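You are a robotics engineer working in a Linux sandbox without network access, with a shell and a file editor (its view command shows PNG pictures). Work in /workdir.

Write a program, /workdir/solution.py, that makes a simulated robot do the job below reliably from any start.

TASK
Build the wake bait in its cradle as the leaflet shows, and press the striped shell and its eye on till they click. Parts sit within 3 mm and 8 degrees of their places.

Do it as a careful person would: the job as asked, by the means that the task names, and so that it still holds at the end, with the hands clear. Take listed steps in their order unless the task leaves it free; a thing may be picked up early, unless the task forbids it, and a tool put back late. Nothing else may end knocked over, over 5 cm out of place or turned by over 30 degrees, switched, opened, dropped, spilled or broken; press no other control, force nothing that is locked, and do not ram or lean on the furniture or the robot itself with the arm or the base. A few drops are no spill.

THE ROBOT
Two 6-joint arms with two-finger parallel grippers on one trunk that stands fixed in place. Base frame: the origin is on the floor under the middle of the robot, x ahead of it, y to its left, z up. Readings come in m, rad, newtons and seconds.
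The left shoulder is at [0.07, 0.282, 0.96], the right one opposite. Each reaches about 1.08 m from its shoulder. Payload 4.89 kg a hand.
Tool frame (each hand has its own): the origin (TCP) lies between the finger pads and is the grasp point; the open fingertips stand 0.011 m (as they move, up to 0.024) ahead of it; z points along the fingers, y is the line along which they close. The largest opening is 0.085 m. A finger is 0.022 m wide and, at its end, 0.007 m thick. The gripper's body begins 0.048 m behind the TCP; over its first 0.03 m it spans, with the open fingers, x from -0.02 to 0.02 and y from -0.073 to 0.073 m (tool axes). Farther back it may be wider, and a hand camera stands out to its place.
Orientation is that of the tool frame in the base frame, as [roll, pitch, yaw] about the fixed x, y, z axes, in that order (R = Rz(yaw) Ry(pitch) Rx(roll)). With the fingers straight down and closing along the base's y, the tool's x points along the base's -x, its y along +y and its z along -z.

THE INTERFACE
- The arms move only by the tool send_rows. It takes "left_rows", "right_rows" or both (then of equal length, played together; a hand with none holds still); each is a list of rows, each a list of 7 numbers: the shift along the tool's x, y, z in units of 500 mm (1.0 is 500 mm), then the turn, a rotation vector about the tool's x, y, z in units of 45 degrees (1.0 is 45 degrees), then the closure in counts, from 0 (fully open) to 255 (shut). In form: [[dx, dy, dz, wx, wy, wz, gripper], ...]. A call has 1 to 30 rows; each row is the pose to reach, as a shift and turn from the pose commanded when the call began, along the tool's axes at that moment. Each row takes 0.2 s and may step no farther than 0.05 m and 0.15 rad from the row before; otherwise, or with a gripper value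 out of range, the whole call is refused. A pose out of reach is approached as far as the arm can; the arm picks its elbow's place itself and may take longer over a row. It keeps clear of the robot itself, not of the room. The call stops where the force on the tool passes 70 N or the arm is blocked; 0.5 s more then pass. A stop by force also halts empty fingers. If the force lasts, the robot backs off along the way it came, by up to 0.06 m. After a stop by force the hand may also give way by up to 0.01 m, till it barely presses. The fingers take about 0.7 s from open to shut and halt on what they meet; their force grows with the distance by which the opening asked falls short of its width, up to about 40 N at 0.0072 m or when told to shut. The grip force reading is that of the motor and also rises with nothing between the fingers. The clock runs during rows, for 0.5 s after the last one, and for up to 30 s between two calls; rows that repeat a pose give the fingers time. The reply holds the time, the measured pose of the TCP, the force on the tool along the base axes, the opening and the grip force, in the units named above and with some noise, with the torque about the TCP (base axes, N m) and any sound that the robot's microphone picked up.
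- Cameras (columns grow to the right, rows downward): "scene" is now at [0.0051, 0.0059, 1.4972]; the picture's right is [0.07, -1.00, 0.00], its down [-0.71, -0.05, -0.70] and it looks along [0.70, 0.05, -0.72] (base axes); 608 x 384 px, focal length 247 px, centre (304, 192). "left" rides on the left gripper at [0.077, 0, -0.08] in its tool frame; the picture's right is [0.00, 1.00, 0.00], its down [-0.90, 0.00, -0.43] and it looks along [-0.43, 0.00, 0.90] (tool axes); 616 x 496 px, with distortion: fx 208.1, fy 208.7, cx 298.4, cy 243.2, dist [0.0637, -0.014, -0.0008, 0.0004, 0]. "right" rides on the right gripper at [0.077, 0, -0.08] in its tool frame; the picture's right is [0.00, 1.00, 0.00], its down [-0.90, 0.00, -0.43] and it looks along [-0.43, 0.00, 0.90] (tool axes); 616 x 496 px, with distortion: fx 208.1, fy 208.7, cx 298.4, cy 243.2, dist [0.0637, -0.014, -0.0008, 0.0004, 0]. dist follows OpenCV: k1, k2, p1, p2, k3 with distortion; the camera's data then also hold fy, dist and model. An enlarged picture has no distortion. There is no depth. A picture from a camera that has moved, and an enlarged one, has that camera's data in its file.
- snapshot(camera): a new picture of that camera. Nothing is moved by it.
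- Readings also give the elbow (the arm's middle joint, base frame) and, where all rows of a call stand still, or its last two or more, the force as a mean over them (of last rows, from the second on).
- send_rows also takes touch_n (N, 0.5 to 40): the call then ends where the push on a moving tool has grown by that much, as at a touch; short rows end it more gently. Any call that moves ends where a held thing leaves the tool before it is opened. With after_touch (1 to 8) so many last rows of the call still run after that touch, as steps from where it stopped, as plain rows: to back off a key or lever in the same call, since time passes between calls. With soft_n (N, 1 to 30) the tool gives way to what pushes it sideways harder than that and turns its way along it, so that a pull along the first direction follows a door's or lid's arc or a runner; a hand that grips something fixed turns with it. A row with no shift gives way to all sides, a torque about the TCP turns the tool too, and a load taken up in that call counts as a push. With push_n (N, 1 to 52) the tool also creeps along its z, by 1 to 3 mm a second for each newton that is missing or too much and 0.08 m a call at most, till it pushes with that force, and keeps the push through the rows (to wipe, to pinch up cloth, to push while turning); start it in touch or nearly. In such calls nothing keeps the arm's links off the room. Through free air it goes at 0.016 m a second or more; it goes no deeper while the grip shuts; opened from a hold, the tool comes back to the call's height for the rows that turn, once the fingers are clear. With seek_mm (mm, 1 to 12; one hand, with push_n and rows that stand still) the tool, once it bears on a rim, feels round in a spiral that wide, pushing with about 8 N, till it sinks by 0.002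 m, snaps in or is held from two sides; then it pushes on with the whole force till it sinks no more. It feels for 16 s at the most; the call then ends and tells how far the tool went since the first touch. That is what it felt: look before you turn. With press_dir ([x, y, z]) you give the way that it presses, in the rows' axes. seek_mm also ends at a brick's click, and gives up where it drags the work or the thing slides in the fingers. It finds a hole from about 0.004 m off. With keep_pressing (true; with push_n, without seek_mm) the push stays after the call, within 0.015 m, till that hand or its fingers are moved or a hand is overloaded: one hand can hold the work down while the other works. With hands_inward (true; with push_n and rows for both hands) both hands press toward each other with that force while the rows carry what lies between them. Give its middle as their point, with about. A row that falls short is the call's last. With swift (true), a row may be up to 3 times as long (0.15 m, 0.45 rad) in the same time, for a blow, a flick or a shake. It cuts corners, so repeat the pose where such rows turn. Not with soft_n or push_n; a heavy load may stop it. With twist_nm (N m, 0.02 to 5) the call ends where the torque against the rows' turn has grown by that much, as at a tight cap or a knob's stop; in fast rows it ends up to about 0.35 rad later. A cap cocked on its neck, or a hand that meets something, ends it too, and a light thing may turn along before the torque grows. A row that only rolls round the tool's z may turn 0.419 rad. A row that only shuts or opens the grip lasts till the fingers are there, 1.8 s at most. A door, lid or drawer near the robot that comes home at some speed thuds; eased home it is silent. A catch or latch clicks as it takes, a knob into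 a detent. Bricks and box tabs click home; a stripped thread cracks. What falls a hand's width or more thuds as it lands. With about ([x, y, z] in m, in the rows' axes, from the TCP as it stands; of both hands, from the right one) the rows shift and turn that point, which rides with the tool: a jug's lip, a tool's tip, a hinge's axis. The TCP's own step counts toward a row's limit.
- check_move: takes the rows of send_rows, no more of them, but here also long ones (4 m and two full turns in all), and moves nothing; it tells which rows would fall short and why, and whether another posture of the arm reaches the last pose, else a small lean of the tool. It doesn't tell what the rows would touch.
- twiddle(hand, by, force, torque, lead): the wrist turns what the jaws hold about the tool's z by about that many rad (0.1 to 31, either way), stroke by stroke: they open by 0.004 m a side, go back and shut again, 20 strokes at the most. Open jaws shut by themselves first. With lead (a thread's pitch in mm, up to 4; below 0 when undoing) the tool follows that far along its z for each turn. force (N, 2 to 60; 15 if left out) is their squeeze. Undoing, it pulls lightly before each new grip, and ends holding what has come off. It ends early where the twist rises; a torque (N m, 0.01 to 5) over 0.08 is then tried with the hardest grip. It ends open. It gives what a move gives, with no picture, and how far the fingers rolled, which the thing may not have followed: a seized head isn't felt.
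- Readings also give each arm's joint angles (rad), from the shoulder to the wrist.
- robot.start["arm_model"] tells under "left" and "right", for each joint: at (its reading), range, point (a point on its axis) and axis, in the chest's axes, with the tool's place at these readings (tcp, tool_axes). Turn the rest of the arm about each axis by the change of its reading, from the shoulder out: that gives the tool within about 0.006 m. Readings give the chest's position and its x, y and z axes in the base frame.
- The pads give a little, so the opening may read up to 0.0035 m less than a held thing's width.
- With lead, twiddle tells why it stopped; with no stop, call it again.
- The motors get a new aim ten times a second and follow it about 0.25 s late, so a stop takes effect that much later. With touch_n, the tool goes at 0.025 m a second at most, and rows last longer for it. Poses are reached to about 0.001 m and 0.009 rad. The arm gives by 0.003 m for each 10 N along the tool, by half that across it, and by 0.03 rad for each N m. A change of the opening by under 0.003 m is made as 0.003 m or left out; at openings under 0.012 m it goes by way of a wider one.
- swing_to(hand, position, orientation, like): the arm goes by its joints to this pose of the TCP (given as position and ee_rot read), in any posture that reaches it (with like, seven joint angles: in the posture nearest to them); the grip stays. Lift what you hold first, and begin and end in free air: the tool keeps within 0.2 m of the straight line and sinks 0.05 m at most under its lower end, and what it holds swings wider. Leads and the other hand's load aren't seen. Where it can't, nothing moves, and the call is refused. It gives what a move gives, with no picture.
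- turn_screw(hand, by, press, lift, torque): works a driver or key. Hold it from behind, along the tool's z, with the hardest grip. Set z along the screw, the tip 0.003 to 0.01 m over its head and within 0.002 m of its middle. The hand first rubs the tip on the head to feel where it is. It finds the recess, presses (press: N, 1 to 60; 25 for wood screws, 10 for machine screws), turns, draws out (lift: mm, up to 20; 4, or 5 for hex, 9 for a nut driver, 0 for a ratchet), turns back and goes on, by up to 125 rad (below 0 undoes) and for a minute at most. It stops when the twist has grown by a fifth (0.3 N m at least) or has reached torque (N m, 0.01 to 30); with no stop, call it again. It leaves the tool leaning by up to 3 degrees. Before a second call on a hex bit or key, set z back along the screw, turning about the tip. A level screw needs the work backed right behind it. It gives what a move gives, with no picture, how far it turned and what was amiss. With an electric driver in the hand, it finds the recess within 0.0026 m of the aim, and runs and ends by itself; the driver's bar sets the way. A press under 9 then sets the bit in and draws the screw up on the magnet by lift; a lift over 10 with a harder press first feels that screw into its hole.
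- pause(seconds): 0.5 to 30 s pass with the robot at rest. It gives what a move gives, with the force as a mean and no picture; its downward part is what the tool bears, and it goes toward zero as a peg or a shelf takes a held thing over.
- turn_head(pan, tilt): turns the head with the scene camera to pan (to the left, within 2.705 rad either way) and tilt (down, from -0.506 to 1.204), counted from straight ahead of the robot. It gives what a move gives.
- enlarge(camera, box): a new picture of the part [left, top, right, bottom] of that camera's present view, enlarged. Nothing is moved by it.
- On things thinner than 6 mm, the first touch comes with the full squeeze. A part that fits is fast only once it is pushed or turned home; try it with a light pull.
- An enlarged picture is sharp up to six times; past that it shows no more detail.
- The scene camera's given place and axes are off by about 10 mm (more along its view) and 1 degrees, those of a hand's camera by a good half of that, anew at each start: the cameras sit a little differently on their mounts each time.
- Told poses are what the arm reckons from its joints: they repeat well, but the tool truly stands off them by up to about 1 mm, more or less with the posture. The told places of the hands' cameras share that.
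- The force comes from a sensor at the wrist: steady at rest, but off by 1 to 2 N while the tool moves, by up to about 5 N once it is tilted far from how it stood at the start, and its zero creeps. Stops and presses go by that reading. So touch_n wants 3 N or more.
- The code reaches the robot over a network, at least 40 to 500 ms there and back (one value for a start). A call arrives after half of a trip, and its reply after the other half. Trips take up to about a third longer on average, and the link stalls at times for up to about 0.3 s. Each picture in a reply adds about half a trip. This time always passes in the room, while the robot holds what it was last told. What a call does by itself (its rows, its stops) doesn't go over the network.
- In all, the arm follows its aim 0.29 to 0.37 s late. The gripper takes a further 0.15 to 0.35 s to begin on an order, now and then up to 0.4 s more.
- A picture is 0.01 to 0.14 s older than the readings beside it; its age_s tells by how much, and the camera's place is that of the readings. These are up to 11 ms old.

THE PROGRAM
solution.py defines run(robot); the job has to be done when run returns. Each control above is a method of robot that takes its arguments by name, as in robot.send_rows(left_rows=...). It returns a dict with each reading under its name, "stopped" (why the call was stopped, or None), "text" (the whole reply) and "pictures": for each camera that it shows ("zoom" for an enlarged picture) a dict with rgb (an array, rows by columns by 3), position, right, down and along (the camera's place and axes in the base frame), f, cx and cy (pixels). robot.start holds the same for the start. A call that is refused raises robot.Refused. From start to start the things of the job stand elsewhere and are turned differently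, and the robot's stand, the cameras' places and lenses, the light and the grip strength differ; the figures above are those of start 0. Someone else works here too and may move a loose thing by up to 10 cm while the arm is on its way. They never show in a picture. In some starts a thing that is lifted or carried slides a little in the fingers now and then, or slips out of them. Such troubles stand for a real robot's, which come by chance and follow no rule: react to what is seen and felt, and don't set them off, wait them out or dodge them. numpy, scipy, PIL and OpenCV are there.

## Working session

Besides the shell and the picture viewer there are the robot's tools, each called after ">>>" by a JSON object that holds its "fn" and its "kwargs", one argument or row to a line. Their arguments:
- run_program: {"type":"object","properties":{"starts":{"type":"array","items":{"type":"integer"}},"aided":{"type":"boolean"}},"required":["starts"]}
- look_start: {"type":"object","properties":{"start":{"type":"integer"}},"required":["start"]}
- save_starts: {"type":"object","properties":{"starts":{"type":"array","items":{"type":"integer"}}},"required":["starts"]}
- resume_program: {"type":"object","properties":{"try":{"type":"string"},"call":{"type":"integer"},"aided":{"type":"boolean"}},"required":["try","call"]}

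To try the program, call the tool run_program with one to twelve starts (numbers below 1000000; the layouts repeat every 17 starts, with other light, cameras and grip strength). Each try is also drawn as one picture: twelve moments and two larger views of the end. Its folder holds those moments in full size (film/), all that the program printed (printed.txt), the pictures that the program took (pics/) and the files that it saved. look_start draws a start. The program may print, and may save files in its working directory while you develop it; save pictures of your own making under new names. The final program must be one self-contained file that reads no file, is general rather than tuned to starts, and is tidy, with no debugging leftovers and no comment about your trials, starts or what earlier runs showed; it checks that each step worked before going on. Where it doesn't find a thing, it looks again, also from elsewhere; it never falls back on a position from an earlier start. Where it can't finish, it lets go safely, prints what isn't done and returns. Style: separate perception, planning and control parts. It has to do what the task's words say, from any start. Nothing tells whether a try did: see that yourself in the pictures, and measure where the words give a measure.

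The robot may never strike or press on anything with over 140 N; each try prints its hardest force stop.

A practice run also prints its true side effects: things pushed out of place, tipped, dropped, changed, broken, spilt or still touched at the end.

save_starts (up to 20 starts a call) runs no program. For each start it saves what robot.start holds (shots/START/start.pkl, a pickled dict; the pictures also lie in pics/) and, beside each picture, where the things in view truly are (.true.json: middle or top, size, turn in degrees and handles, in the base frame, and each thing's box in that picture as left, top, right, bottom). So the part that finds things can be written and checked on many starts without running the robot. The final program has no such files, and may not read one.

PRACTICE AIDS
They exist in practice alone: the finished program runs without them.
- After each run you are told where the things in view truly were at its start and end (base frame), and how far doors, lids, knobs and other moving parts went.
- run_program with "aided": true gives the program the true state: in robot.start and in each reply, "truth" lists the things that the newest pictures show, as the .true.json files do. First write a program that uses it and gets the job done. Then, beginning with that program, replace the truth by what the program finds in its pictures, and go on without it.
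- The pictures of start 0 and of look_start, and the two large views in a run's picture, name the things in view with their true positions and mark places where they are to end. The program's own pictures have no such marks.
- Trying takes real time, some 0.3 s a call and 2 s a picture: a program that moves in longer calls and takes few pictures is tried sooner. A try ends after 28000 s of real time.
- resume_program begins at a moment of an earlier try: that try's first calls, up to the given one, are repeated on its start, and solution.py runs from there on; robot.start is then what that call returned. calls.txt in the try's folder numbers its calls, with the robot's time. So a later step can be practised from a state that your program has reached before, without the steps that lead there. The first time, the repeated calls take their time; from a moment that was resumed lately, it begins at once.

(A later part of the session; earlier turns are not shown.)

```bash
cd /workdir; cat src/30_view.py src/34_fit.py src/36_bench.py
```

```text
# ======================================================================================
# Perception: pictures
# ======================================================================================

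def camera_pose(picture):
    axes = np.transpose([picture["right"], picture["down"], picture["along"]])
    return pose(picture["position"], Rotation.from_matrix(axes).as_matrix())


def ramp(value, zero, one):
    return np.clip((value - zero) / (one - zero), 0, 1)


def blur(image, sigma):
    return cv2.GaussianBlur(image, (0, 0), sigma)


def sample(image, pixels):
    """Image values between the pixels."""
    flat = np.ascontiguousarray(pixels.reshape(-1, pixels.shape[-2], 2), np.float32)
    values = cv2.remap(image, flat, None, cv2.INTER_LINEAR, borderMode=cv2.BORDER_REPLICATE)
    return values.reshape(pixels.shape[:-1] + image.shape[2:])


# Membership in a colour class, from red over green (a), green over blue (b) and brightness.
# All three are logarithmic and counted from the colour of the kit's board.
TINTS = {
    "blue": lambda a, b, light: ramp(a + b, -0.18, -0.3) * ramp(b, -0.06, -0.14),
    "board": lambda a, b, light: ramp(b, 0.13, 0.07) * ramp(light, 0.55, 0.35) * ramp(a - b, -0.3, -0.2) * ramp(a, 0.2, 0.1),
    "red": lambda a, b, light: ramp(a - 0.5 * b, 0.3, 0.55) * ramp(b, 0.8, 0.5),
    "brass": lambda a, b, light: ramp(b - 1.2 * a, 0.22, 0.42) * ramp(a, 0.06, 0.16) * ramp(a, 0.58, 0.43),
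    "wood": lambda a, b, light: ramp(a, 0.14, 0.22) * ramp(a, 0.7, 0.5) * ramp(b, 0.18, 0.28) * ramp(b - 1.2 * a, 0.42, 0.22),
    "lime": lambda a, b, light: ramp(b - 1.5 * a, 0.16, 0.27) * ramp(a, -0.2, -0.1) * ramp(a, 0.2, 0.12) * ramp(b, 0.8, 0.6),
    "paint": lambda a, b, light: ramp(b, 0.45, 0.7),
    "white": lambda a, b, light: ramp(light, 0.3, 0.55) * ramp(np.hypot(a - 0.07, b - 0.12), 0.22, 0.14),
    "grey": lambda a, b, light: ramp(np.hypot(a - 0.05, b - 0.07), 0.33, 0.2) * ramp(light, 0.8, 0.55),
}


class View:
    """A picture without distortion, with the pose of its camera and the images derived from it."""

    def __init__(self, picture, lens=None, blockers=()):
        self.rgb, self.f = picture["rgb"], picture["f"]
        self.centre = np.array([picture["cx"], picture["cy"]]) - 0.5
        self.told, self.lens, self.blockers = camera_pose(picture), lens, list(blockers)
        self.tints = {}

    @property
    def camera(self):
        return self.told @ self.lens.correction if self.lens else self.told

    @property
    def origin(self):
        return place(self.camera)

    def project(self, points):
        local = (points - self.origin) @ self.camera[:3, :3]
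        return self.f * local[..., :2] / np.maximum(local[..., 2:], 1e-3) + self.centre

    def pixel_size(self, point):
        return max((point - self.origin) @ self.camera[:3, 2], 0.01) / self.f

    def inside(self, pixels, border=2):
        return ((pixels >= border) & (pixels < np.array(self.rgb.shape[1::-1]) - 1 - border)).all(-1)

    def sees(self, points):
        pixels = self.project(points)
        return self.inside(pixels) & (sample(self.open, pixels[None])[0] > 0.5)

    def open(self):
        """1 where the camera's own hand is not in the way, else not a number."""
        mask = np.ones(self.rgb.shape[:2], np.float32)
        for solid, where in self.blockers:
            cv2.fillConvexPoly(mask, cv2.convexHull(self.project(apply(where, solid.points)).astype(np.int32)), 0)
        return np.where(cv2.erode(mask, np.ones((9, 9))) > 0, mask, np.nan)

    def soft(self):
        return blur(self.rgb.astype(np.float32), 0.8)

    def colour(self):
        """Red over green, green over blue, and brightness, counted from the board's."""
        red, green, blue = cv2.split(np.log(self.soft + 10) - (self.lens.board_colour if self.lens else 0))
        return red - green, green - blue, green

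    def tint(self, name):
        if name not in self.tints:
            self.tints = {name: TINTS[name](*self.colour()).astype(np.float32)}
        return self.tints[name]

    def overhead(self, image, grid, height):
        """An image of this view laid onto a level grid; not a number where the view does not reach."""
        to_camera = self.camera[:3, :3].T @ np.c_[grid.cell * X, grid.cell * Y, grid.point(0, 0, height) - self.origin]
        to_pixels = np.array([[self.f, 0, self.centre[0]], [0, self.f, self.centre[1]], [0, 0, 1]])
        return cv2.warpPerspective((image.T * self.open.T).T, to_pixels @ to_camera, grid.size,
                                   flags=cv2.WARP_INVERSE_MAP | cv2.INTER_LINEAR, borderValue=[np.nan] * 3)


class HandCamera:
    """A hand's camera: its optics, its told mount, and the corrections found for its mount and colours."""

    def __init__(self, picture, tool):
        self.optics = {key: picture[key] for key in ("f", "fy", "cx", "cy", "dist")}
        self.size = np.array(picture["rgb"].shape[1::-1])
        self.told_mount = inv(tool) @ camera_pose(picture)
        self.correction = np.eye(4)
        self.board_colour = np.zeros(3, np.float32)

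    @property
    def mount(self):
        return self.told_mount @ self.correction

    def frame(self, tool, target, span):
        """The box of the raw picture that shows the given width around a point."""
        local = apply(inv(tool @ self.mount), target)
        flat = local[:2] / local[2]
        square, optics = flat @ flat, self.optics
        bend = 1 + optics["dist"][0] * square + optics["dist"][1] * square ** 2
        middle = flat * bend * [optics["f"], optics["fy"]] + [optics["cx"], optics["cy"]]
        half = self.size / 2 * np.clip(span * optics["f"] / local[2] / self.size[0], 1 / 6.1, 0.9)
        middle = np.clip(middle, half, self.size - half)
        return [int(round(v)) for v in (*(middle - half), *(middle + half))]


# ======================================================================================
# Perception: fitting shapes to edges
# ======================================================================================

@dataclass
class Marks:
    """Points on a thing's visible edges and lines in one view, with the edge's direction and the picture's direction across it."""
    points: np.ndarray
    along: np.ndarray
    across: np.ndarray
    kind: np.ndarray


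SILHOUETTE, RIM, LINE = range(3)
POSTURE_ERROR = 0.7 * MM
ENOUGH_MARKS = 25


def marks(shape, at, view, step, blockers=()):
    viewpoint = apply(inv(at), view.origin)
    loops = [(solid.silhouette(viewpoint), SILHOUETTE, solid) for solid in shape.solids[:shape.outlined]]
    loops += [(loop, RIM, None) for loop, normal in shape.rims if unit(viewpoint - loop.mean(0)) @ normal > 0.15]
    loops += [(loop, LINE, None) for loop in shape.lines]
    pieces = []
    for loop, kind, owner in loops:
        points, along = trace(loop, step)
        seen = np.ones(len(points), bool)
        for solid in shape.solids:
            if solid is not owner:
                seen &= ~solid.hides(points, viewpoint, 0.2 * MM if kind == SILHOUETTE else -0.2 * MM)
        pieces.append(np.c_[points, along, np.full(len(points), kind)][seen])
    table = np.vstack(pieces)
    points = apply(at, table[:, :3])
    pixels = view.project(points)
    along = unit(view.project(apply(at, table[:, :3] + 1e-4 * table[:, 3:6])) - pixels)
    seen = view.inside(pixels)
    for solid, where in (*view.blockers, *blockers):
        back = inv(where)
        seen &= ~solid.hides(apply(back, points), apply(back, view.origin), 0.6 * MM)
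    return Marks(table[seen, :3], table[seen, 3:6], np.c_[-along[:, 1], along[:, 0]][seen], table[seen, 6].astype(int))


def probe(view, found, at, reach, tint=None, slip=0):
    """Search across each mark for its edge or line: where that lies in the picture, and how sure it is (0 to 1).

    From afar a line is a bright ridge; from close by it is a pair of edges.
    """
    size = view.pixel_size(place(at))
    pixels = view.project(apply(at, found.points)) + slip / size
    reach = max(reach / size, 1.5)
    pitch, width = max(0.5, reach / 16), max(0.9, 0.6 * MM / size)
    offsets = np.arange(-np.ceil((reach + 3 * width) / pitch), np.ceil((reach + 3 * width) / pitch) + 1) * pitch
    comb = pixels[:, None] + offsets[:, None] * found.across[:, None]
    beside = found.across[:, None, ::-1] * [1.5, -1.5]
    profile = (sample(view.soft, comb + beside) + sample(view.soft, comb - beside)) / 2
    level = 30 + ndimage.gaussian_filter1d(profile.mean(2), 3 / pitch, axis=1)
    slope = ndimage.gaussian_filter1d(profile, max(0.8 / pitch, 1), axis=1, order=1)
    response = np.linalg.norm(slope, axis=2) / min(pitch, 0.8) / level
    if tint:
        inner = sample(view.tint(tint), comb - max(2.0, 0.5 * MM / size) * found.across[:, None])
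        response *= np.where((found.kind == SILHOUETTE)[:, None], 0.1 + 0.9 * inner, 1)
    if size < WIRE_RADIUS / 3.2:
        half = round(WIRE_RADIUS / size / pitch)
        line = np.sqrt(np.roll(response, half, 1) * np.roll(response, -half, 1))
    else:
        line = -2 * ndimage.gaussian_filter1d(profile.mean(2), width / pitch, axis=1, order=2) * (width / pitch) ** 2 / level
    response = np.where((found.kind == LINE)[:, None], line.clip(0), response)
    peaks = (response >= np.roll(response, 1, 1)) & (response >= np.roll(response, -1, 1)) & (abs(offsets) <= reach)
    best = (np.sqrt(response) * peaks * np.exp(-0.5 * (offsets / reach) ** 2)).argmax(1).clip(1, len(offsets) - 2)
    rows = np.arange(len(best))
    before, peak, after = (response[rows, best + i] for i in (-1, 0, 1))
    offset = offsets[best] + pitch * np.clip(0.5 * (before - after) / np.minimum(before - 2 * peak + after, -1e-9), -1, 1)
    sure = ramp(peak, 0.012, 0.05) * peaks[rows, best]
    return pixels + offset[:, None] * found.across, sure


def glint(view, point):
    """How far a small bright spot stands out near a point (0 to 1). It tells a steel ball from an empty pocket."""
    n = np.arange(-20, 21) * 0.35 * MM
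    patch = sample(view.soft, view.project(point) + np.stack(np.meshgrid(n, n), -1) / view.pixel_size(point))
    disc = cv2.getStructuringElement(cv2.MORPH_ELLIPSE, (17, 17))
    peaks = cv2.morphologyEx(blur(np.log(patch.mean(2) + 10), 1), cv2.MORPH_TOPHAT, disc)
    return ramp(peaks[np.hypot(n, n[:, None]) < 4.5 * MM].max(), 0.15, 0.4)


@dataclass(eq=False)
class Fit:
    """A thing's fitted pose, the share of its marks that the pictures bear out, and its score in a search."""
    shape: Shape
    pose: np.ndarray
    support: float
    likeness: float = 0.0

    @property
    def promise(self):
        return self.likeness * self.support


def fit(shape, at, views, reaches, slack, blockers=(), frame=np.eye(4)):
    """Fit a shape's pose to the edges in some views, which may each be a little off against the others.

    The search narrows through the reaches (mm). Slack tells how far the guess may be off,
    along (mm) and about (degrees) the axes of the frame.
    """
    guess, axes, slips = at, np.kron(np.eye(2), frame[:3, :3].T), np.zeros((len(views), 2))
    stiffness = block_diag(axes.T @ np.diag(1 / np.r_[np.array(slack[:3]) * MM, np.radians(slack[3:])] ** 2) @ axes,
                           np.eye(slips.size) / (POSTURE_ERROR if len(views) > 1 else 1e-6) ** 2)
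    step = float(np.clip(np.ptp(shape.solids[0].points) / 70, 0.7 * MM, 1.6 * MM))
    votes = []
    for reach in np.array(reaches) * MM:
        tint = shape.tint if reach > 2.5 * MM else None
        clues = [(i, view, marks(shape, at, view, step, blockers)) for i, view in enumerate(views)]
        clues = [(i, view, found, *probe(view, found, at, reach, tint, slips[i])) for i, view, found in clues if len(found.points) >= 10]
        if not clues:
            return Fit(shape, at, 0.0)
        for narrowing in (1, 0.7, 0.5, 0.3):
            matrix, votes = stiffness.copy(), []
            pull = stiffness @ np.r_[place(guess) - place(at), rotvec(guess @ inv(at)), -slips.ravel()]
            for i, view, found, edges, sure in clues:
                points, size = apply(at, found.points), view.pixel_size(place(at))
                pixels = view.project(points)
                miss = (((edges - pixels) * size - slips[i]) * found.across).sum(1)
                rate = np.stack([((view.project(points + 1e-5 * axis) - pixels) * found.across).sum(1)
                                 for axis in (X, Y, Z)], 1) * size / 1e-5
                rate = np.c_[rate, np.cross(points - place(at), rate), np.kron(np.eye(len(views))[i], found.across)]
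                scale = max(reach * narrowing / 2, 0.6 * size, 0.08 * MM)
                weight = sure / (1 + (miss / scale) ** 2) ** 2 / (3 * scale) ** 2
                matrix += rate.T @ (rate * weight[:, None])
                pull += rate.T @ (miss * weight)
                votes.append(sure * (abs(miss) < max(1.2 * size, 0.3 * MM)))
            change = np.linalg.solve(matrix, pull)
            at, slips = nudged(at, change[:6]), slips + change[6:].reshape(-1, 2)
    shine = np.median([glint(view, place(at)) for _, view, *_ in clues]) if shape is BALL else 1
    votes = np.concatenate(votes)
    return Fit(shape, at, float(votes.sum() / max(len(votes), ENOUGH_MARKS) * shine))


def sighting(view, cradle):
    """The cradle's marks in a view, with the places in the picture where they were found."""
    found = marks(CRADLE, cradle, view, 2 * MM)
    edges, sure = probe(view, found, cradle, 0.8 * MM)
    return view, found.points[sure > 0.5], found.across[sure > 0.5], edges[sure > 0.5]


def calibrate(sightings, guess):
    """Correct the hand cameras' mounts so that all sightings agree on a level cradle.

    Each view may be a little off, as the arm is. Returns the cradle's pose and how far the worst view is off.
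    """
    lenses = list(dict.fromkeys(view.lens for view, *_ in sightings))

    def split(change):
        steps, slips = np.split(change[4:], [6 * len(lenses)])
        return nudged(guess, np.r_[change[:3], 0, 0, change[3]]), steps.reshape(-1, 6), slips.reshape(-1, 3)

    def misses(change):
        at, steps, slips = split(change)
        for lens, step in zip(lenses, steps):
            lens.correction = nudged(np.eye(4), step)
        out = [((view.project(apply(at, points) + slip) - edges) * across).sum(1) * view.pixel_size(place(at)) / (0.3 * MM)
               for (view, points, across, edges), slip in zip(sightings, slips)]
        return np.concatenate(out + [steps.ravel() / 0.015, slips.ravel() / POSTURE_ERROR])

    cradle, _, slips = split(least_squares(misses, np.zeros(4 + 6 * len(lenses) + 3 * len(sightings)), x_scale=MM).x)
    return cradle, np.linalg.norm(slips, axis=1).max()


# ======================================================================================
# Perception: the bench and the large things on it
# ======================================================================================

def consensus(layers, least=1):
    """The mean of overhead images where at least so many views reach, else 0."""
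    count = total = 0
    for layer in layers:
        reached = np.isfinite(layer)
        count, total = count + reached.astype(np.uint8), total + np.where(reached, layer, 0)
    return np.where(count >= least, total / np.maximum(count, 1), 0).astype(np.float32)


def morphed(mask, operation, disc):
    return cv2.morphologyEx(mask.astype(np.uint8), operation, disc) > 0


def find_large(shape, views, grid, height, slack, allowed=True):
    """Fit the board, the cradle or a shell where its outline best holds its colour; the slack is that of its height."""
    colour = consensus([view.overhead(view.tint(shape.tint), grid, height) for view in views])
    body = shape.solids[0].points
    stencil, turns, scores = Grid((0, 0), (np.ptp(body) // grid.cell // 1.5 + 6) * grid.cell, grid.cell), spins(90)[:45], []
    for at in turns:
        inside, grown = (stencil.footprint(apply(at, body), margin) for margin in (0, 15 * MM))
        kernel = inside / inside.sum() - 0.7 * (grown & ~inside) / (grown & ~inside).sum()
        scores.append(cv2.filter2D(colour, -1, kernel, borderType=cv2.BORDER_CONSTANT) * allowed)
    i, row, column = np.unravel_index(np.argmax(scores), np.shape(scores))
    guess = pose(grid.point(column, row, height)) @ turns[i]
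    reaches = [reach for reach in (12, 6, 3, 1.5, 0.8) if reach * MM > 0.8 * views[0].pixel_size(place(guess))]
    fits = [fit(shape, guess @ flip, views, reaches, (20, 20, slack, slack / 4, slack / 4, 10)) for flip in spins(2)]
    return max(fits, key=lambda each: each.support)


def median_colour(views, points):
    """The logarithmic colour that most of the points show."""
    colours = np.vstack([sample(view.soft, view.project(points)[None])[0][view.sees(points)] for view in views])
    return np.log(np.median(colours, 0) + 10)


def stands(views, grid, board):
    """The cells on which the wooden stands are; the lip counts with the stand that it hides."""
    layers = [consensus((view.overhead(view.tint("wood") + view.tint("lime"), grid, board[2, 3] + height) for view in views), 2)
              for height in (0.5 * FIXTURE_HEIGHT, 0.9 * FIXTURE_HEIGHT)]
    mask = morphed((np.max(layers, 0) > 0.65) & grid.footprint(apply(board, BOARD_EDGE)), cv2.MORPH_OPEN, grid.disc(2 * MM))
    return morphed(mask, cv2.MORPH_CLOSE, grid.disc(3 * MM))


def bare_table(views, grid, board):
    """The cells where the views show the same green as right around the board."""
    rim = trace(apply(board, BOARD_EDGE + np.sign(BOARD_EDGE) * 15 * MM), 5 * MM)[0] - BOARD_HEIGHT * Z
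    layers = []
    for view in views:
        a, b, light = view.colour()
        colour, seen = blur(np.dstack([(b - a) / 2, light]), 2.5), view.sees(rim)
        if seen.sum() > 20:
            green, light = cv2.split(colour - np.median(sample(colour, view.project(rim[seen])[None])[0], 0))
            layers.append(view.overhead(ramp(abs(green), 0.026, 0.018) * ramp(light, -0.6, -0.4), grid, rim[0, 2]))
    return consensus(layers) > 0.4


def clutter(free, grid):
    """The cells of the large things that stand on the table, from those that are seen to be free."""
    free = morphed(free, cv2.MORPH_OPEN, grid.disc(4 * MM))
    front = np.argmax(free.mean(0) > 0.3)
    taken = ~free & (np.arange(free.shape[1]) > front)
    return morphed(morphed(taken, cv2.MORPH_OPEN, grid.disc(18 * MM)), cv2.MORPH_DILATE, grid.disc(2 * MM))
```

```bash
cd /workdir; cat src/38_parts.py src/40_world.py
```

```text
# ======================================================================================
# Perception: the small parts
# ======================================================================================

class Sheet:
    """A view laid onto the part of a level grid that it covers, with its edges as vectors of twice their angle."""

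    def __init__(self, view, grid, height):
        grid = grid.around(np.isfinite(view.overhead(view.open, grid, height)))
        self.view, self.grid, self.height = view, grid, height
        smoothing = 0.4 * grid.cell * view.f / (view.origin[2] - height)
        colour = view.overhead(np.log(blur(view.soft, max(smoothing, 0.3)) + 20), grid, height)
        dx, dy = (cv2.Sobel(colour, cv2.CV_32F, *order) / 8 for order in ((1, 0), (0, 1)))
        edges = np.dstack([(dx * dx - dy * dy).sum(2), (2 * dx * dy).sum(2)])
        self.reached = np.isfinite(edges[..., 0])
        self.edges = blur(np.nan_to_num(edges / (np.hypot(edges[..., :1], edges[..., 1:]) + 0.04 ** 2)), 0.7)

    def cells(self, points):
        """Where points appear on the sheet."""
        rays = points - self.view.origin
        return self.grid.cells(self.view.origin + rays * (self.height - self.view.origin[2]) / rays[..., 2:])

    def lifted(self, image, grid, height):
        """An image on the sheet as it would lie on another grid, at another height."""
        corner, step = self.cells(np.array([grid.point(0, 0, height), grid.point(1, 1, height)]))
        return cv2.warpAffine(image, np.c_[np.diag(step - corner), corner], grid.size,
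                              flags=cv2.WARP_INVERSE_MAP | cv2.INTER_LINEAR, borderValue=np.nan)

    def roundness(self):
        """How far the edges run round each cell like those of a small part, on all sides alike."""
        n = np.arange(-14 * MM, 14.1 * MM, self.grid.cell)
        angle, ring = np.arctan2(n[:, None], n), np.exp(-0.5 * ((np.hypot(n, n[:, None]) - 6.6 * MM) / (2.3 * MM)) ** 2)
        waves = [np.cos(2 * angle), np.sin(2 * angle), np.cos(angle), np.sin(angle), 1]
        *harmonics, mean = (sum(cv2.filter2D(self.edges[..., i], -1, wave * waves[i] * ring / ring.sum()) for i in (0, 1))
                            for wave in waves)
        return (mean - np.maximum(0.7 * np.hypot(*harmonics[:2]), np.hypot(*harmonics[2:]))).clip(0)

    def match(self, shape, at, offsets):
        """How well the shape's marks meet edges, for its pose shifted by each offset."""
        found = marks(shape, at, self.view, 1.5 * MM)
        if len(found.points) < 8:
            return np.zeros(len(offsets))
        cells = self.cells(apply(at, found.points))
        along = self.cells(apply(at, found.points + 1e-4 * found.along)) - cells
        angle = 2 * np.arctan2(along[:, 0], -along[:, 1])
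        edges = sample(self.edges, cells + (self.cells(place(at) + offsets) - self.cells(place(at)))[:, None])
        wave = np.c_[np.cos(angle), np.sin(angle)].astype(np.float32)
        met = (edges[..., 0] * wave[:, 0] + edges[..., 1] * wave[:, 1]).clip(-0.2, 0.6)
        return met.mean(1) - 0.7 * np.linalg.norm(met @ (wave - wave.mean(0)), axis=1) / len(wave)


def spots(tint, sheets, grid, ground, allowed):
    """The places where all sheets show something small of this colour, the clearest first."""
    cues = []
    for sheet in sheets:
        colour = np.nan_to_num(sheet.view.overhead(sheet.view.tint(tint), sheet.grid, sheet.height))
        cue = blur(colour, 5 * MM / grid.cell) if tint == LIP.tint else blur(colour, 2 * MM / grid.cell) * sheet.roundness
        cues.append(np.where(sheet.reached, cue, np.nan).astype(np.float32))
    heights = np.arange(ground.min() + 6 * MM, ground.max() + 26 * MM, 3 * MM)
    layers = np.array([consensus((sheet.lifted(cue, grid, height) for sheet, cue in zip(sheets, cues)), 2)
                       * (abs(height - ground - 15 * MM) < 10 * MM) for height in heights])
    best = layers.max(0) * allowed
    rows, columns = np.nonzero((best == cv2.dilate(best, grid.disc(7 * MM))) & (best > 0.03))
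    order = np.argsort(-best[rows, columns])
    return [grid.point(column, row, heights[layers[:, row, column].argmax()]) for row, column in zip(rows[order], columns[order])]


PLUG_RESTS = tilts(((0.7, 8), (np.pi / 2, 24)))[:-12]
RESTS = {
    SLUG: np.delete(PLUG_RESTS, range(1, 9), 0), BARREL: PLUG_RESTS, BALL: tilts(()),
    EYE: pairs(tilts(((0.5, 6), (1.0, 10), (1.4, 12))), FLIPS),
    LIP: pairs(spins(36), turn(Y, [0, np.pi / 2])),
}


def matches(shape, sheets, poses, across, heights):
    """Each pose at the best of some offsets, with its score, the best first. Each sheet may be off by one step."""
    offsets = corners(across, across, heights)
    scores = np.array([[sheet.match(shape, at, offsets) for at in poses] for sheet in sheets])
    scores = scores.reshape(-1, len(across), len(across), len(heights))
    scores = (0.3 * scores + 0.7 * ndimage.maximum_filter(scores, (1, 3, 3, 1))).reshape(len(sheets), len(poses), -1).mean(0)
    return [(pose(offsets[scores[i].argmax()]) @ poses[i], scores[i].max()) for i in np.argsort(-scores.max(1))]


def lowest(shape, at):
    return apply(at, shape.bulk)[..., 2].min(-1)


def settled(shape, at, floor):
    """The pose laid flat on the floor, if that is about how the part lies. A round part is rolled till its y is level."""
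    hull = Solid(np.vstack([body.points for body in shape.bodies]))
    normals, depths = hull.planes[:, :3] @ at[:3, :3].T, -hull.planes @ np.r_[hull.middle, 1]
    tilt = angle_between(normals, -Z)
    face = np.argmin(depths + MM * tilt + (tilt > 0.09))
    rest = nudged(at, np.r_[0 * X, rotvec(swing(normals[face], -Z))])
    rest = shift(z=floor - lowest(shape, rest)) @ rest
    if tilt[face] < 0.09 and distance(rest, at) < 1.5 * MM:
        at = rest
    return at @ turn(Z, np.arctan2(at[2, 1], at[2, 0]) * (shape in AXES))


def coloured(shape, at, views):
    """How far the views show a shape's own colour at a pose (0 to 1)."""
    body = shape.solids[0]
    inner = apply(at, body.middle + 0.75 * (body.points - body.middle))
    share = np.median([sample(view.tint(shape.tint), view.project(inner)[None]).mean() for view in views])
    return ramp(share, 0.35, 0.75) if shape.tint == "grey" else ramp(share, 0.1, 0.4)


def recognise(shape, sheets, spot, floor, close):
    """The best pose for a small part that rests on or a little above the floor near a spot; close views get a wider search."""
    sheets = sorted(sheets, key=lambda sheet: np.linalg.norm(sheet.view.origin - spot) + ~sheet.view.sees(spot[None])[0])[:4]
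    sheets = sheets[:max(2, sum(sheet.view.sees(spot[None])[0] for sheet in sheets))]
    views, body = [sheet.view for sheet in sheets], BARREL if shape is HANGER else shape
    rests = [shift(*spot[:2], floor - lowest(body, rest)) @ rest for rest in RESTS[body]]
    steps = 8 if close or shape is LIP else 4
    across = np.arange(-steps, steps + 1) * (2 if shape is LIP else 1.4) * MM

    def refined(shape, at):
        return fit(shape, at, views, (2, 1.2, 0.7), (3, 3, 3, 20, 20, 20))

    fits = []
    for at, score in matches(body, sheets, rests, across, np.arange(0, FIXTURE_HEIGHT, 2 * MM))[:5 if close else 3]:
        fits.append(refined(body, at))
        fits[-1].likeness = score * coloured(body, fits[-1].pose, views)
    found = max(fits, key=lambda each: each.promise)
    if shape is not HANGER:
        return found
    turned = found.pose @ spins(60)
    low = lowest(HANGER, turned)
    wires = matches(BARE_WIRE, sheets, turned[low > min(floor, low.max()) - 4 * MM], np.arange(-1, 2) * MM, [0])
    best = max((refined(HANGER, at) for at, _ in wires[:5 if close else 1]), key=lambda each: each.support)
    return Fit(HANGER, best.pose, best.support, found.likeness)


KINDS = ((HANGER,), (EYE,), (LIP,), (SLUG, BALL))


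def kind_of(shape):
    return next(kind for kind in KINDS if shape in kind)


def identify(kind, sheets, spot, floor, close=False):
    """The likeliest of some shapes of one colour near a spot."""
    return max((recognise(shape, sheets, spot, floor, close) for shape in kind), key=lambda found: found.promise)


def candidates(kind, sheets, grid, ground, allowed, count):
    """What may be small parts of a kind, none twice. The clearest spots keep some promise even where nothing fits them well."""
    found, kept = [], []
    for rank, spot in enumerate(spots(kind[0].tint, sheets, grid, ground, allowed)[:count]):
        found.append(identify(kind, sheets, spot, ground[grid.index(spot)]))
        found[-1].likeness = max(found[-1].likeness, 0.6 / (2 + rank))
    for each in sorted(found, key=lambda each: -each.promise):
        if each.promise > 0.03 and all(distance(each.pose, other.pose) > 8 * MM for other in kept):
            kept.append(each)
    return kept


def shaken(found, views):
    """A fit improved by starting it again from nearby poses."""
    jolts = [np.r_[size * MM * axis, 0 * X] for size in (-5, -2.5, 2.5, 5) for axis in (X, Y, Z)]
    jolts += [np.r_[np.cross(9 * MM * Z, tilt), tilt] for tilt in circle(0.2, n=6)]
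    for _ in range(3):
        before = found.support
        for jolt in jolts:
            other = fit(found.shape, nudged(found.pose, jolt), views, (3, 1.5, 0.7), (4, 4, 4, 20, 20, 20))
            found = replace(other, likeness=found.likeness) if other.support > found.support + 0.01 else found
        if found.support < before + 0.05:
            break
    return found


def close_up(kind, views, spot, floor):
    """The small part of a kind that close views show at a spot, if any."""
    found = identify(kind, [Sheet(view, Grid(spot, 0.05, MM), spot[2]) for view in views], spot, floor, close=True)
    return shaken(found, views) if found.promise > 0.12 else None


def in_seat(shape, at, views, blockers, lure):
    """Fit a part in its seat. An empty groove looks like a wire, so a hanger is also tried with its wire beside it."""
    turns = turn(Z, (0, -0.2, 0.2, -0.4, 0.4) if shape is HANGER else (0,))
    fits = [fit(shape, at @ each, views, (2, 1, 0.6), (1.5, 1.5, 2, 3, 3, 5), blockers, lure) for each in turns]
    return max(fits, key=lambda each: each.support + 0.05 * (each is fits[0]))


def in_hand(shape, held, tool, view, depth_slack):
    """Fit a part between the pads. One view tells its distance only by its size, so that has a slack (mm) of its own."""
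    at, pad_axis = tool @ held, tool[:3, 1]
    across = unit(np.cross(pad_axis, place(at) - view.origin))
    frame, roll = pose(rot=np.c_[across, pad_axis, np.cross(across, pad_axis)]), 5 if shape is HANGER else 1.5

    def fitted(slide, tilt, slack):
        guess = nudged(at, np.r_[slide * MM * across, tilt * min(0.3, 7 * MM / shape.size) * pad_axis])
        return fit(shape, guess, [view], (2.4, 1.2, 0.6, 0.3), (2, 0.7, slack, roll, 5, roll), frame=frame)

    kept = fitted(0, 0, 0.3 if shape is LIP else depth_slack)
    slid = max((fitted(slide, tilt, 3) for slide in (0, -3.5, 3.5, -7, 7) for tilt in (0, -1, 1)), key=lambda each: each.support)
    return kept if abs((place(kept.pose) - place(at)) @ across) < MM and kept.support > slid.support - 0.12 else slid


# ======================================================================================
# Perception: what is known of the bench
# ======================================================================================

class Bench:
    """The cradle, the board, what stands around them, the loose parts, and the parts that are built in.

    A loose part whose support is 0 has not been seen since it was last handled.
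    """

    def __init__(self, cradle):
        self.cradle, self.lure = cradle, cradle @ shift(z=SHELL_DEPTH)
        self.board = shift(*cradle[:2, 3], cradle[2, 3] - PLATE_HEIGHT)
        self.grid = Grid(place(cradle), 0.5, 10 * MM)
        self.flat = np.full(self.grid.size[::-1], self.table, np.float32)
        self.fixed = self.flat + CLUTTER_HEIGHT
        self.loose, self.built, self.clicked = [], [], []
        self.stale = True

    @property
    def table(self):
        return self.board[2, 3] - BOARD_HEIGHT

    def move_cradle(self, cradle):
        self.cradle, self.lure = cradle, cradle @ inv(self.cradle) @ self.lure

    def lay_out(self, board):
        """Map the board and the table around it."""
        self.board = board
        self.grid = Grid(place(board), (np.ptp(apply(board, BOARD_EDGE)[:, :2], axis=0) / 2 + 0.13).round(3), MM)
        self.flat = np.where(self.under(BOARD, board), board[2, 3], self.table).astype(np.float32)
        self.fixed = self.flat + CLUTTER_HEIGHT

    def furnish(self, views):
        """Map the stands on the board and the large things around it."""
        covered = self.under(BOARD, self.board, 6 * MM) | self.under(CRADLE, self.cradle, 8 * MM)
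        for part in self.loose:
            covered |= self.under(part.shape, part.pose, 10 * MM)
        taken = clutter(bare_table(views, self.grid, self.board) | covered, self.grid) & ~covered
        behind = np.arange(self.grid.size[0]) > self.grid.cells(apply(self.board, BOARD_EDGE))[:, 0].max()
        wooden = stands(views, self.grid, self.board)
        for shape, at in self.things():
            if shape in SHELLS:
                wooden &= ~self.under(shape, at, 8 * MM)
        self.fixed = self.flat + (taken * np.where(behind, LEAFLET_HEIGHT, CLUTTER_HEIGHT) + wooden * FIXTURE_HEIGHT).astype(np.float32)

    def under(self, shape, at, margin=0.0):
        return self.grid.footprint(apply(at, shape.bulk), margin)

    def seat(self, step):
        """Where a part rests in the lure; one that has still to be pressed home stands a little proud."""
        return self.lure @ shift(z=MM * (step.crown is not None and step not in self.clicked)) @ step.seat

    def seated(self, step, at):
        return distance(self.seat(step), at) < 2.4 * MM and askew(step.shape, self.seat(step), at) < np.radians(7)

    def over_cradle(self, part):
        return (self.under(CRADLE, self.cradle) & self.under(part.shape, part.pose)).any()

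    def hemmed_in(self, part):
        """Whether one of the large things around the board is within a hand's width of a part."""
        return (self.fixed - self.flat)[self.under(part.shape, part.pose, 0.07)].max() > 2 * FIXTURE_HEIGHT

    def base(self):
        """The shape that the next part goes into, with its pose made level at its proper height."""
        shape, at, height = CRADLE, self.cradle, PLATE_HEIGHT
        for step in (LOWER_SHELL, UPPER_SHELL):
            if step in self.built:
                shape, at = step.shape, self.seat(step)
                height = PLATE_HEIGHT + SHELL_DEPTH + distance(at, self.lure)
        return shape, shift(z=self.board[2, 3] + height - at[2, 3]) @ level(at)

    def move_base(self, at):
        shape, _ = self.base()
        if shape is CRADLE:
            self.move_cradle(level(at))
        else:
            self.lure = at @ inv(self.seat(UPPER_SHELL if shape is STRIPED else LOWER_SHELL)) @ self.lure

    def blockers(self, but=None):
        """The bodies of the parts that are built in, as they block a view."""
        return [(solid, self.seat(step)) for step in self.built if step is not but for solid in step.shape.solids]

    def pending(self):
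        return [step for step in STEPS if step not in (self.built if step.crown is None else self.clicked)]

    def things(self):
        """The shapes on the board with their poses."""
        return ([(CRADLE, self.cradle)] + [(step.shape, self.seat(step)) for step in self.built]
                + [(part.shape, part.pose) for part in self.loose])

    def heaped(self, heights, things):
        heights = heights.copy()
        for shape, at in things:
            for body in shape.bodies:
                cells, tops = body.roof(at, self.grid)
                heights[cells] = np.maximum(heights[cells], tops)
        return heights

    def ground(self):
        """The heights of the surfaces on which a small part may lie."""
        plate = np.where(self.under(CRADLE, self.cradle), self.cradle[2, 3], self.flat).astype(np.float32)
        return self.heaped(plate, [thing for thing in self.things() if thing[0] is POCKETED])

    def floor_under(self, part):
        """The height of the surface on which a part rests, its stand left aside."""
        points = apply(part.pose, part.shape.bulk)
        levels = self.ground()[self.grid.index(points)]
        return max(levels[levels < points[:, 2].min() + 3 * MM], default=self.table)

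    def open_to_search(self, ground):
        """The cells where a small part may lie that is not yet known."""
        allowed = self.fixed < ground + 2 * FIXTURE_HEIGHT
        allowed[:, :int(self.grid.cells(apply(self.board, BOARD_EDGE))[:, 0].min() - 60)] = False
        for peg in apply(self.cradle, PEGS):
            allowed &= ~self.grid.footprint(circle(8 * MM, peg))
        for shape, at in self.things()[1:]:
            for loop in POCKETS if shape is POCKETED else [shape.bulk]:
                allowed &= ~self.grid.footprint(apply(at, loop), 3 * MM)
        return allowed

    def add(self, part):
        """Enter a loose part; a ball that is well above the ground has a stand under it."""
        bottom, floor = lowest(part.shape, part.pose), self.floor_under(part)
        if part.shape not in SHELLS:
            part.pose = settled(part.shape, part.pose, floor)
        if part.shape is BALL and bottom > floor + 6 * MM:
            self.fixed[self.grid.footprint(circle(5 * MM, place(part.pose)))] = bottom + 2 * MM
        self.loose.append(part)

    def build(self, step, part):
        self.loose.remove(part)
        self.built.append(step)

    def doubt(self, step):
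        """Take a part that was built in for a loose one that has to be looked at."""
        self.built.remove(step)
        self.add(Fit(step.shape, self.seat(step), 0))

    def occupied(self, at):
        """Whether a known small part or a peg of the cradle takes up this place."""
        places = [place(where) for shape, where in self.things()[1:] if shape not in SHELLS]
        return np.linalg.norm([*places, *apply(self.cradle, PEGS + 8 * MM * Z)] - place(at), axis=1).min() < 9.5 * MM

    def missing(self, shape):
        """How many parts of a shape are neither built in nor known to lie about."""
        return sum(step.shape is shape for step in STEPS) - sum(each is shape for each, _ in self.things())

    def heights(self, without=None, daring=0):
        """The height of everything but one loose part.

        The large things around the board are mapped on the safe side; daring (0 to 3) takes them for slimmer and lower.
        """
        rise = self.fixed - self.flat
        if daring:
            shrunk = cv2.erode(rise, self.grid.disc(3 * daring * MM)) * (1 - 0.12 * daring)
            rise = np.where(rise > 2 * FIXTURE_HEIGHT, shrunk, rise)
        if without is not None:
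            rise[self.under(without.shape, without.pose, MM)] = 0
        return self.heaped(self.flat + rise, [thing for thing in self.things() if not without or thing[1] is not without.pose])
```

```bash
cd /workdir; cat src/55_grips.py; sed -n 1,60p src/50_kin.py
```

```text
# ======================================================================================
# Planning: grips
# ======================================================================================

@dataclass
class Pinch:
    """Two facing patches of a part that the pads can bear on. Measures are in millimetres and degrees."""
    frames: np.ndarray      # poses in the part's frame: the origin between the patches, y from one to the other
    width: float
    patch: tuple            # its bounds along the frame's x and z
    enough: float           # the share of the patch that makes a sure grip
    leans: range            # of the fingers about y; at 0 they point along -z
    cost: float = 0.0
    span: float = 0.0       # what the open pads have to pass, where that is more than the width
    blind: float = 0.6      # the cost if a finger hides from the camera what juts out sideways


def shell_pinches(patch, enough):
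    return [Pinch(shift(x * MM) @ turn(X, roll) @ spins(2), 2 * np.interp(x * MM, *STATIONS.T[:2]) / MM, ((-6, 6), patch), enough,
                  range(-30, 31, 6), 0.025 * abs(x + 8) + 6 * abs(roll))
            for x in (-22, -8, 6, 20) for roll in (0, -0.06, 0.06)]


def edge_pinch(middle, width, length):
    """Across the lip's edges, with the very ends of the pads."""
    return Pinch(shift(y=middle * MM) @ ENDWISE @ turn(Y, np.pi / 2) @ shift(z=0.5 * MM), width,
                 ((-length / 2, length / 2), (-0.2, 1)), 0.6, HALF, 1)


HALF, ROUND = range(-90, 91, 10), range(-180, 180, 10)
ENDWISE = turn(X, [np.pi / 2, -np.pi / 2])
PINCHES = {
    POCKETED: shell_pinches((-8, 0), 0.9),
    STRIPED: shell_pinches((1.5, 7), 0.7),
    SLUG: [Pinch(spins(1), 11, ((-1.5, 1.5), (-8, 8)), 0.33, HALF),
           Pinch(ENDWISE[:1], 18, ((-3, 3), (-3, 3)), 0.8, range(1), 0.5)],
    HANGER: [Pinch(spins(24), 10, ((-1.5, 1.5), (-8, 8)), 0.33, HALF),
             Pinch(ENDWISE[:1], 18, ((-3, 3), (-3, 3)), 0.8, ROUND, 0.5),
             Pinch(shift(24 * MM) @ ENDWISE[:1], 1.6, ((-4, 4), (-4, 4)), 0.75, ROUND, 0.5, blind=8),
             Pinch(shift(12 * MM) @ spins(4)[1:2], 34, ((-1.5, 1.5), (-2.5, 2.5)), 0.9, ROUND, 1)],
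    BALL: [Pinch(spins(1), 14, ((-1.5, 1.5), (-1.5, 1.5)), 1, range(1))],
    EYE: [Pinch(spins(1), 14, ((-1.5, 1.5), (-2.1, 3)), 0.65, ROUND),
          Pinch(shift(z=-4.4 * MM)[None], 4.8, ((-1, 1), (-2.1, 1.9)), 0.5, ROUND, 0.3, span=14),
          Pinch(ENDWISE, 13, ((-2, 2), (-2, 2)), 1, range(1), 1)],
    LIP: [Pinch(shift(y=-11 * MM) @ spins(4)[1::2], 3, ((-9, 9), (-15, 15)), 0.36, HALF),
          edge_pinch(-14, 35, 8), edge_pinch(15, 15, 14)],
}


@dataclass(eq=False)
class Grips:
    """Tool poses in a part's frame, each with the width held, the width to be passed, and a cost."""
    tools: np.ndarray
    widths: np.ndarray
    spans: np.ndarray
    costs: np.ndarray

    def some(self, indices, count):
        """An even sample of the grips with these indices."""
        return Grips(*(column[indices[::len(indices) // count + 1]] for column in vars(self).values()))


@functools.lru_cache(maxsize=None)
def grips_of(shape):
    """All the ways to lay the pads on a shape so that they bear on a patch and snag nothing else of it."""
    sideways = (0, -3, 3, -6, 6, *range(-20, -7, 2), *range(8, 21, 2))
    pads = corners(sideways, (0,), range(-14, 13)) * MM

    def covered(points, margin):
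        return (abs(points[:, 0] - pads[:, :1]) < 11 * MM + margin) & (points[:, 2] < pads[:, 2:] + margin)

    rows = []
    for pinch in PINCHES[shape]:
        patch = corners(np.linspace(*pinch.patch[0], 9), (0,), np.linspace(*pinch.patch[1], 21)) * MM
        for lean in np.radians(pinch.leans):
            upright = turn(Y, lean) @ DOWN
            seen = apply(inv(upright), patch)
            share = covered(seen, -MM).mean(1) / pinch.enough
            beside = abs(pads[:, 0] - seen[:, 0].mean())
            costs = pinch.cost + 3 * ramp(share, 1, 0.5) ** 1.5 + 0.1 * share + 35 * beside
            for frame in pinch.frames @ upright:
                bulk = apply(inv(frame), shape.bulk)
                jutting = bulk[abs(bulk[:, 1]) > (pinch.width / 2 + 1.2) * MM]
                good = (share > 0.55) & (pads[:, 2] < seen[:, 2].max() + 3.5 * MM) & ~covered(jutting, 0.6 * MM).any(1)
                hidden = behind_finger(jutting[:, 0] - pads[good, :1], jutting[:, 2] - pads[good, 2:])
                hidden = (hidden & (abs(jutting[:, 1]) < (pinch.width / 2 + 13) * MM)).sum(1) / max(len(jutting), 1)
                tools = frame @ pose(pads[good] - tip_reach(pinch.width * MM) * Z)
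                rows.append((tools, *(np.full(good.sum(), size * MM) for size in (pinch.width, max(pinch.width, pinch.span))),
                             costs[good] + 0.4 * covered(jutting, 1.8 * MM).any(1)[good] + pinch.blind * ramp(hidden, 0.3, 0.8)))
    return Grips(*map(np.concatenate, zip(*rows)))


@dataclass
class Stance:
    """A hand at a part: the poses of both, and how far the pads are apart when shut and when opened."""
    tool: np.ndarray
    part: np.ndarray
    width: float
    opening: float


def cheaper(*options):
    """The first of the cheapest among some pairs of a cost and a result."""
    return min(options, key=lambda option: option[0])


def best_of(bounds, evaluate, limit=500):
    """The cheapest (cost, result) of an evaluation whose costs never lie under the bounds."""
    best = np.inf, None
    for i in np.argsort(bounds)[:limit]:
        if bounds[i] + 0.03 >= best[0]:
            break
        best = cheaper(best, evaluate(i))
    return best


def tightness(gap, least, ample):
    """A cost that grows from 0 at an ample gap to 1 at the least one, and is infinite beyond."""
    return np.where(gap < least, np.inf, ramp(gap, ample, least) ** 2)


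def aversion(tools, shunned):
    """A cost for tool poses that are like those in which something went wrong."""
    return sum(1.5 * (distance(tools, tool) < 0.03) * ramp(np.linalg.norm(tools - tool, axis=(1, 2)), 0.9, 0.2) for tool in shunned)


class Stances:
    """What it costs one hand to hold a part at a given place, for each of some grips.

    Spares are the amounts by which the pads may open. The part may be held higher by up to the drop.
    """

    STEEPEST = 0.76

    def __init__(self, kin, terrain, shape, at, grips, spares, drop=0.0, shunned=()):
        self.kin, self.terrain, self.grips, self.spares = kin, terrain, grips, spares
        parts = at @ SYMMETRIES[shape]
        self.rows, columns = np.nonzero(-grips.tools[:, :3, 2] @ parts[:, 2, :3].T > np.cos(self.STEEPEST))
        tools = parts[columns] @ grips.tools[self.rows]
        tips = apply(tools, fingertips(grips.widths[self.rows], grips.spans[self.rows] + min(spares)))
        height = tips[..., 2].min(1) - terrain.floor
        lift = np.clip(1.8 * MM - height, 0, drop)
        raised = pose(lift[:, None] * Z)
        self.tools, self.parts = raised @ tools, raised @ parts[columns]
        room = np.minimum(kin.room(self.tools), kin.room(shift(z=0.035) @ self.tools))
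        lean, camera_low = angle_between(tools[:, :3, 2], -Z), (-tools[:, 2, 0]).clip(0)
        self.costs = (1.5 * lean ** 2 + 0.3 * lean + 2 * camera_low ** 2 + 3 * abs(tools[:, 2, 1]) * (shape is not BALL) + 150 * lift
                      + 0.6 * tightness(room, 2 * MM, 20 * MM) + 0.6 * tightness(height + lift, 0.6 * MM, 2.2 * MM))
        self.costs += aversion(tools, shunned)
        possible = np.isfinite(self.costs)
        self.costs[possible] += 4 * (terrain.gap(apply(self.tools[possible], SIGHT_LINE)).min(1) == 0)
        crowding = 2 * tightness(terrain.gap(tips[possible] + lift[possible, None, None] * Z).min(1), 0.4 * MM, 5 * MM)
        self.bounds = np.full(len(grips.costs), np.inf)
        np.minimum.at(self.bounds, self.rows[possible], self.costs[possible] + crowding)
        self.best = functools.lru_cache(maxsize=None)(self.best)

    def best(self, grip):
        """The cost of a grip with the whole hand taken into account, and its best stance."""
        options, best = np.flatnonzero((self.rows == grip) & np.isfinite(self.costs)), (np.inf, None)
        for spare in self.spares if len(options) else ():
            width, opening = self.grips.widths[grip], self.grips.spans[grip] + spare
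            gaps = self.terrain.clearance(self.kin, self.tools[options], opening, opening - width)
            costs = self.costs[options] + 2 * tightness(gaps, 0.4 * MM, 5 * MM) + 100 * (max(self.spares) - spare)
            if costs.min() < best[0]:
                i = options[costs.argmin()]
                best = costs.min(), Stance(self.tools[i], self.parts[i], width, opening)
        return best


# ======================================================================================
# Planning: reach, clearance and paths
# ======================================================================================

class Kinematics:
    """Closed-form joint angles of one arm in its elbow-up posture."""

    def __init__(self, model, chest):
        moving = [0, 1, 3, 4, 5, 6]
        points, axes = np.array(model["point"])[moving] + chest, unit(np.array(model["axis"])[moving])
        tcp, ahead = np.array(model["tcp"]) + chest, np.array(model["tool_axes"][2])
        self.limits = np.array(model["range"])[moving]
        self.base = points[0]
        self.upper, self.fore = (np.linalg.norm(np.cross(points[i + 1] - points[i], axes[1])) for i in (1, 2))
        self.link = abs((points[5] - points[4]) @ axes[4])
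        self.hand = (tcp - points[4]) @ ahead
        self.offset = (tcp - self.hand * ahead - self.base) @ axes[1]
        self.mirror = np.sign(axes[0][2])

    def solve(self, tool):
        """For tool poses: the room left to the limits (m), the shoulder's pan, the hand's roll, and the wrist's joints."""
        ahead = tool[..., :3, 2]
        wrist = place(tool) - self.hand * ahead
        v = wrist - self.base
        pan = np.arctan2(v[..., 1], v[..., 0]) - np.arcsin(np.clip(self.offset / np.hypot(v[..., 0], v[..., 1]), -1, 1))
        forward = np.stack([np.cos(pan), np.sin(pan), 0 * pan], -1)
        side = np.cross(Z, forward)
        link = unit(np.cross(ahead, side))
        inner = wrist - self.link * link
        out, up = ((inner - self.base) * forward).sum(-1), (inner - self.base)[..., 2]
        span = np.hypot(out, up)
        roll = np.arctan2(-(tool[..., :3, 0] * np.cross(link, ahead)).sum(-1), -(tool[..., :3, 0] * link).sum(-1))
        room = np.minimum.reduce([self.upper + self.fore - span, span - 0.25,
                                  0.1 * (self.limits[5, 1] - abs(roll)),
                                  0.1 * (0.93 - abs((ahead * side).sum(-1)))])
        outer = inner - self.offset * side
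        joints = np.stack([wrist, inner, outer, outer + 0.2 * (self.base + 0.1 * Z - outer)], -2)
        return room, pan, roll, joints

    def room(self, tool):
        return self.solve(tool)[0]

    def split(self, tool):
        """A tool pose as its lean (a rotation vector) and its yaw, unwound the way the wrist has to turn."""
        lean = swing(-Z, tool[..., :3, 2])
        _, pan, roll, _ = self.solve(tool)
        near = pan + roll
        return rotvec(lean), near + wrap(heading(inv(lean) @ tool @ DOWN) - near)

    def between(self, start, goal, step, turn_step):
        """Poses on the way from start to goal, the goal included."""
        (lean0, yaw0), (lean1, yaw1) = self.split(start), self.split(goal)
        travel = place(goal) - place(start)
        angle = np.linalg.norm(lean1 - lean0) + abs(yaw1 - yaw0)
        count = max(1, int(np.ceil(max(np.linalg.norm(travel) / step, angle / turn_step))))
        s = np.arange(1, count + 1) / count
        rot = turn(lean0 + s[:, None] * (lean1 - lean0)) @ tool_turn(yaw0 + s * (yaw1 - yaw0))
        return pose(place(start) + s[:, None] * travel, rot[:, :3, :3])
```

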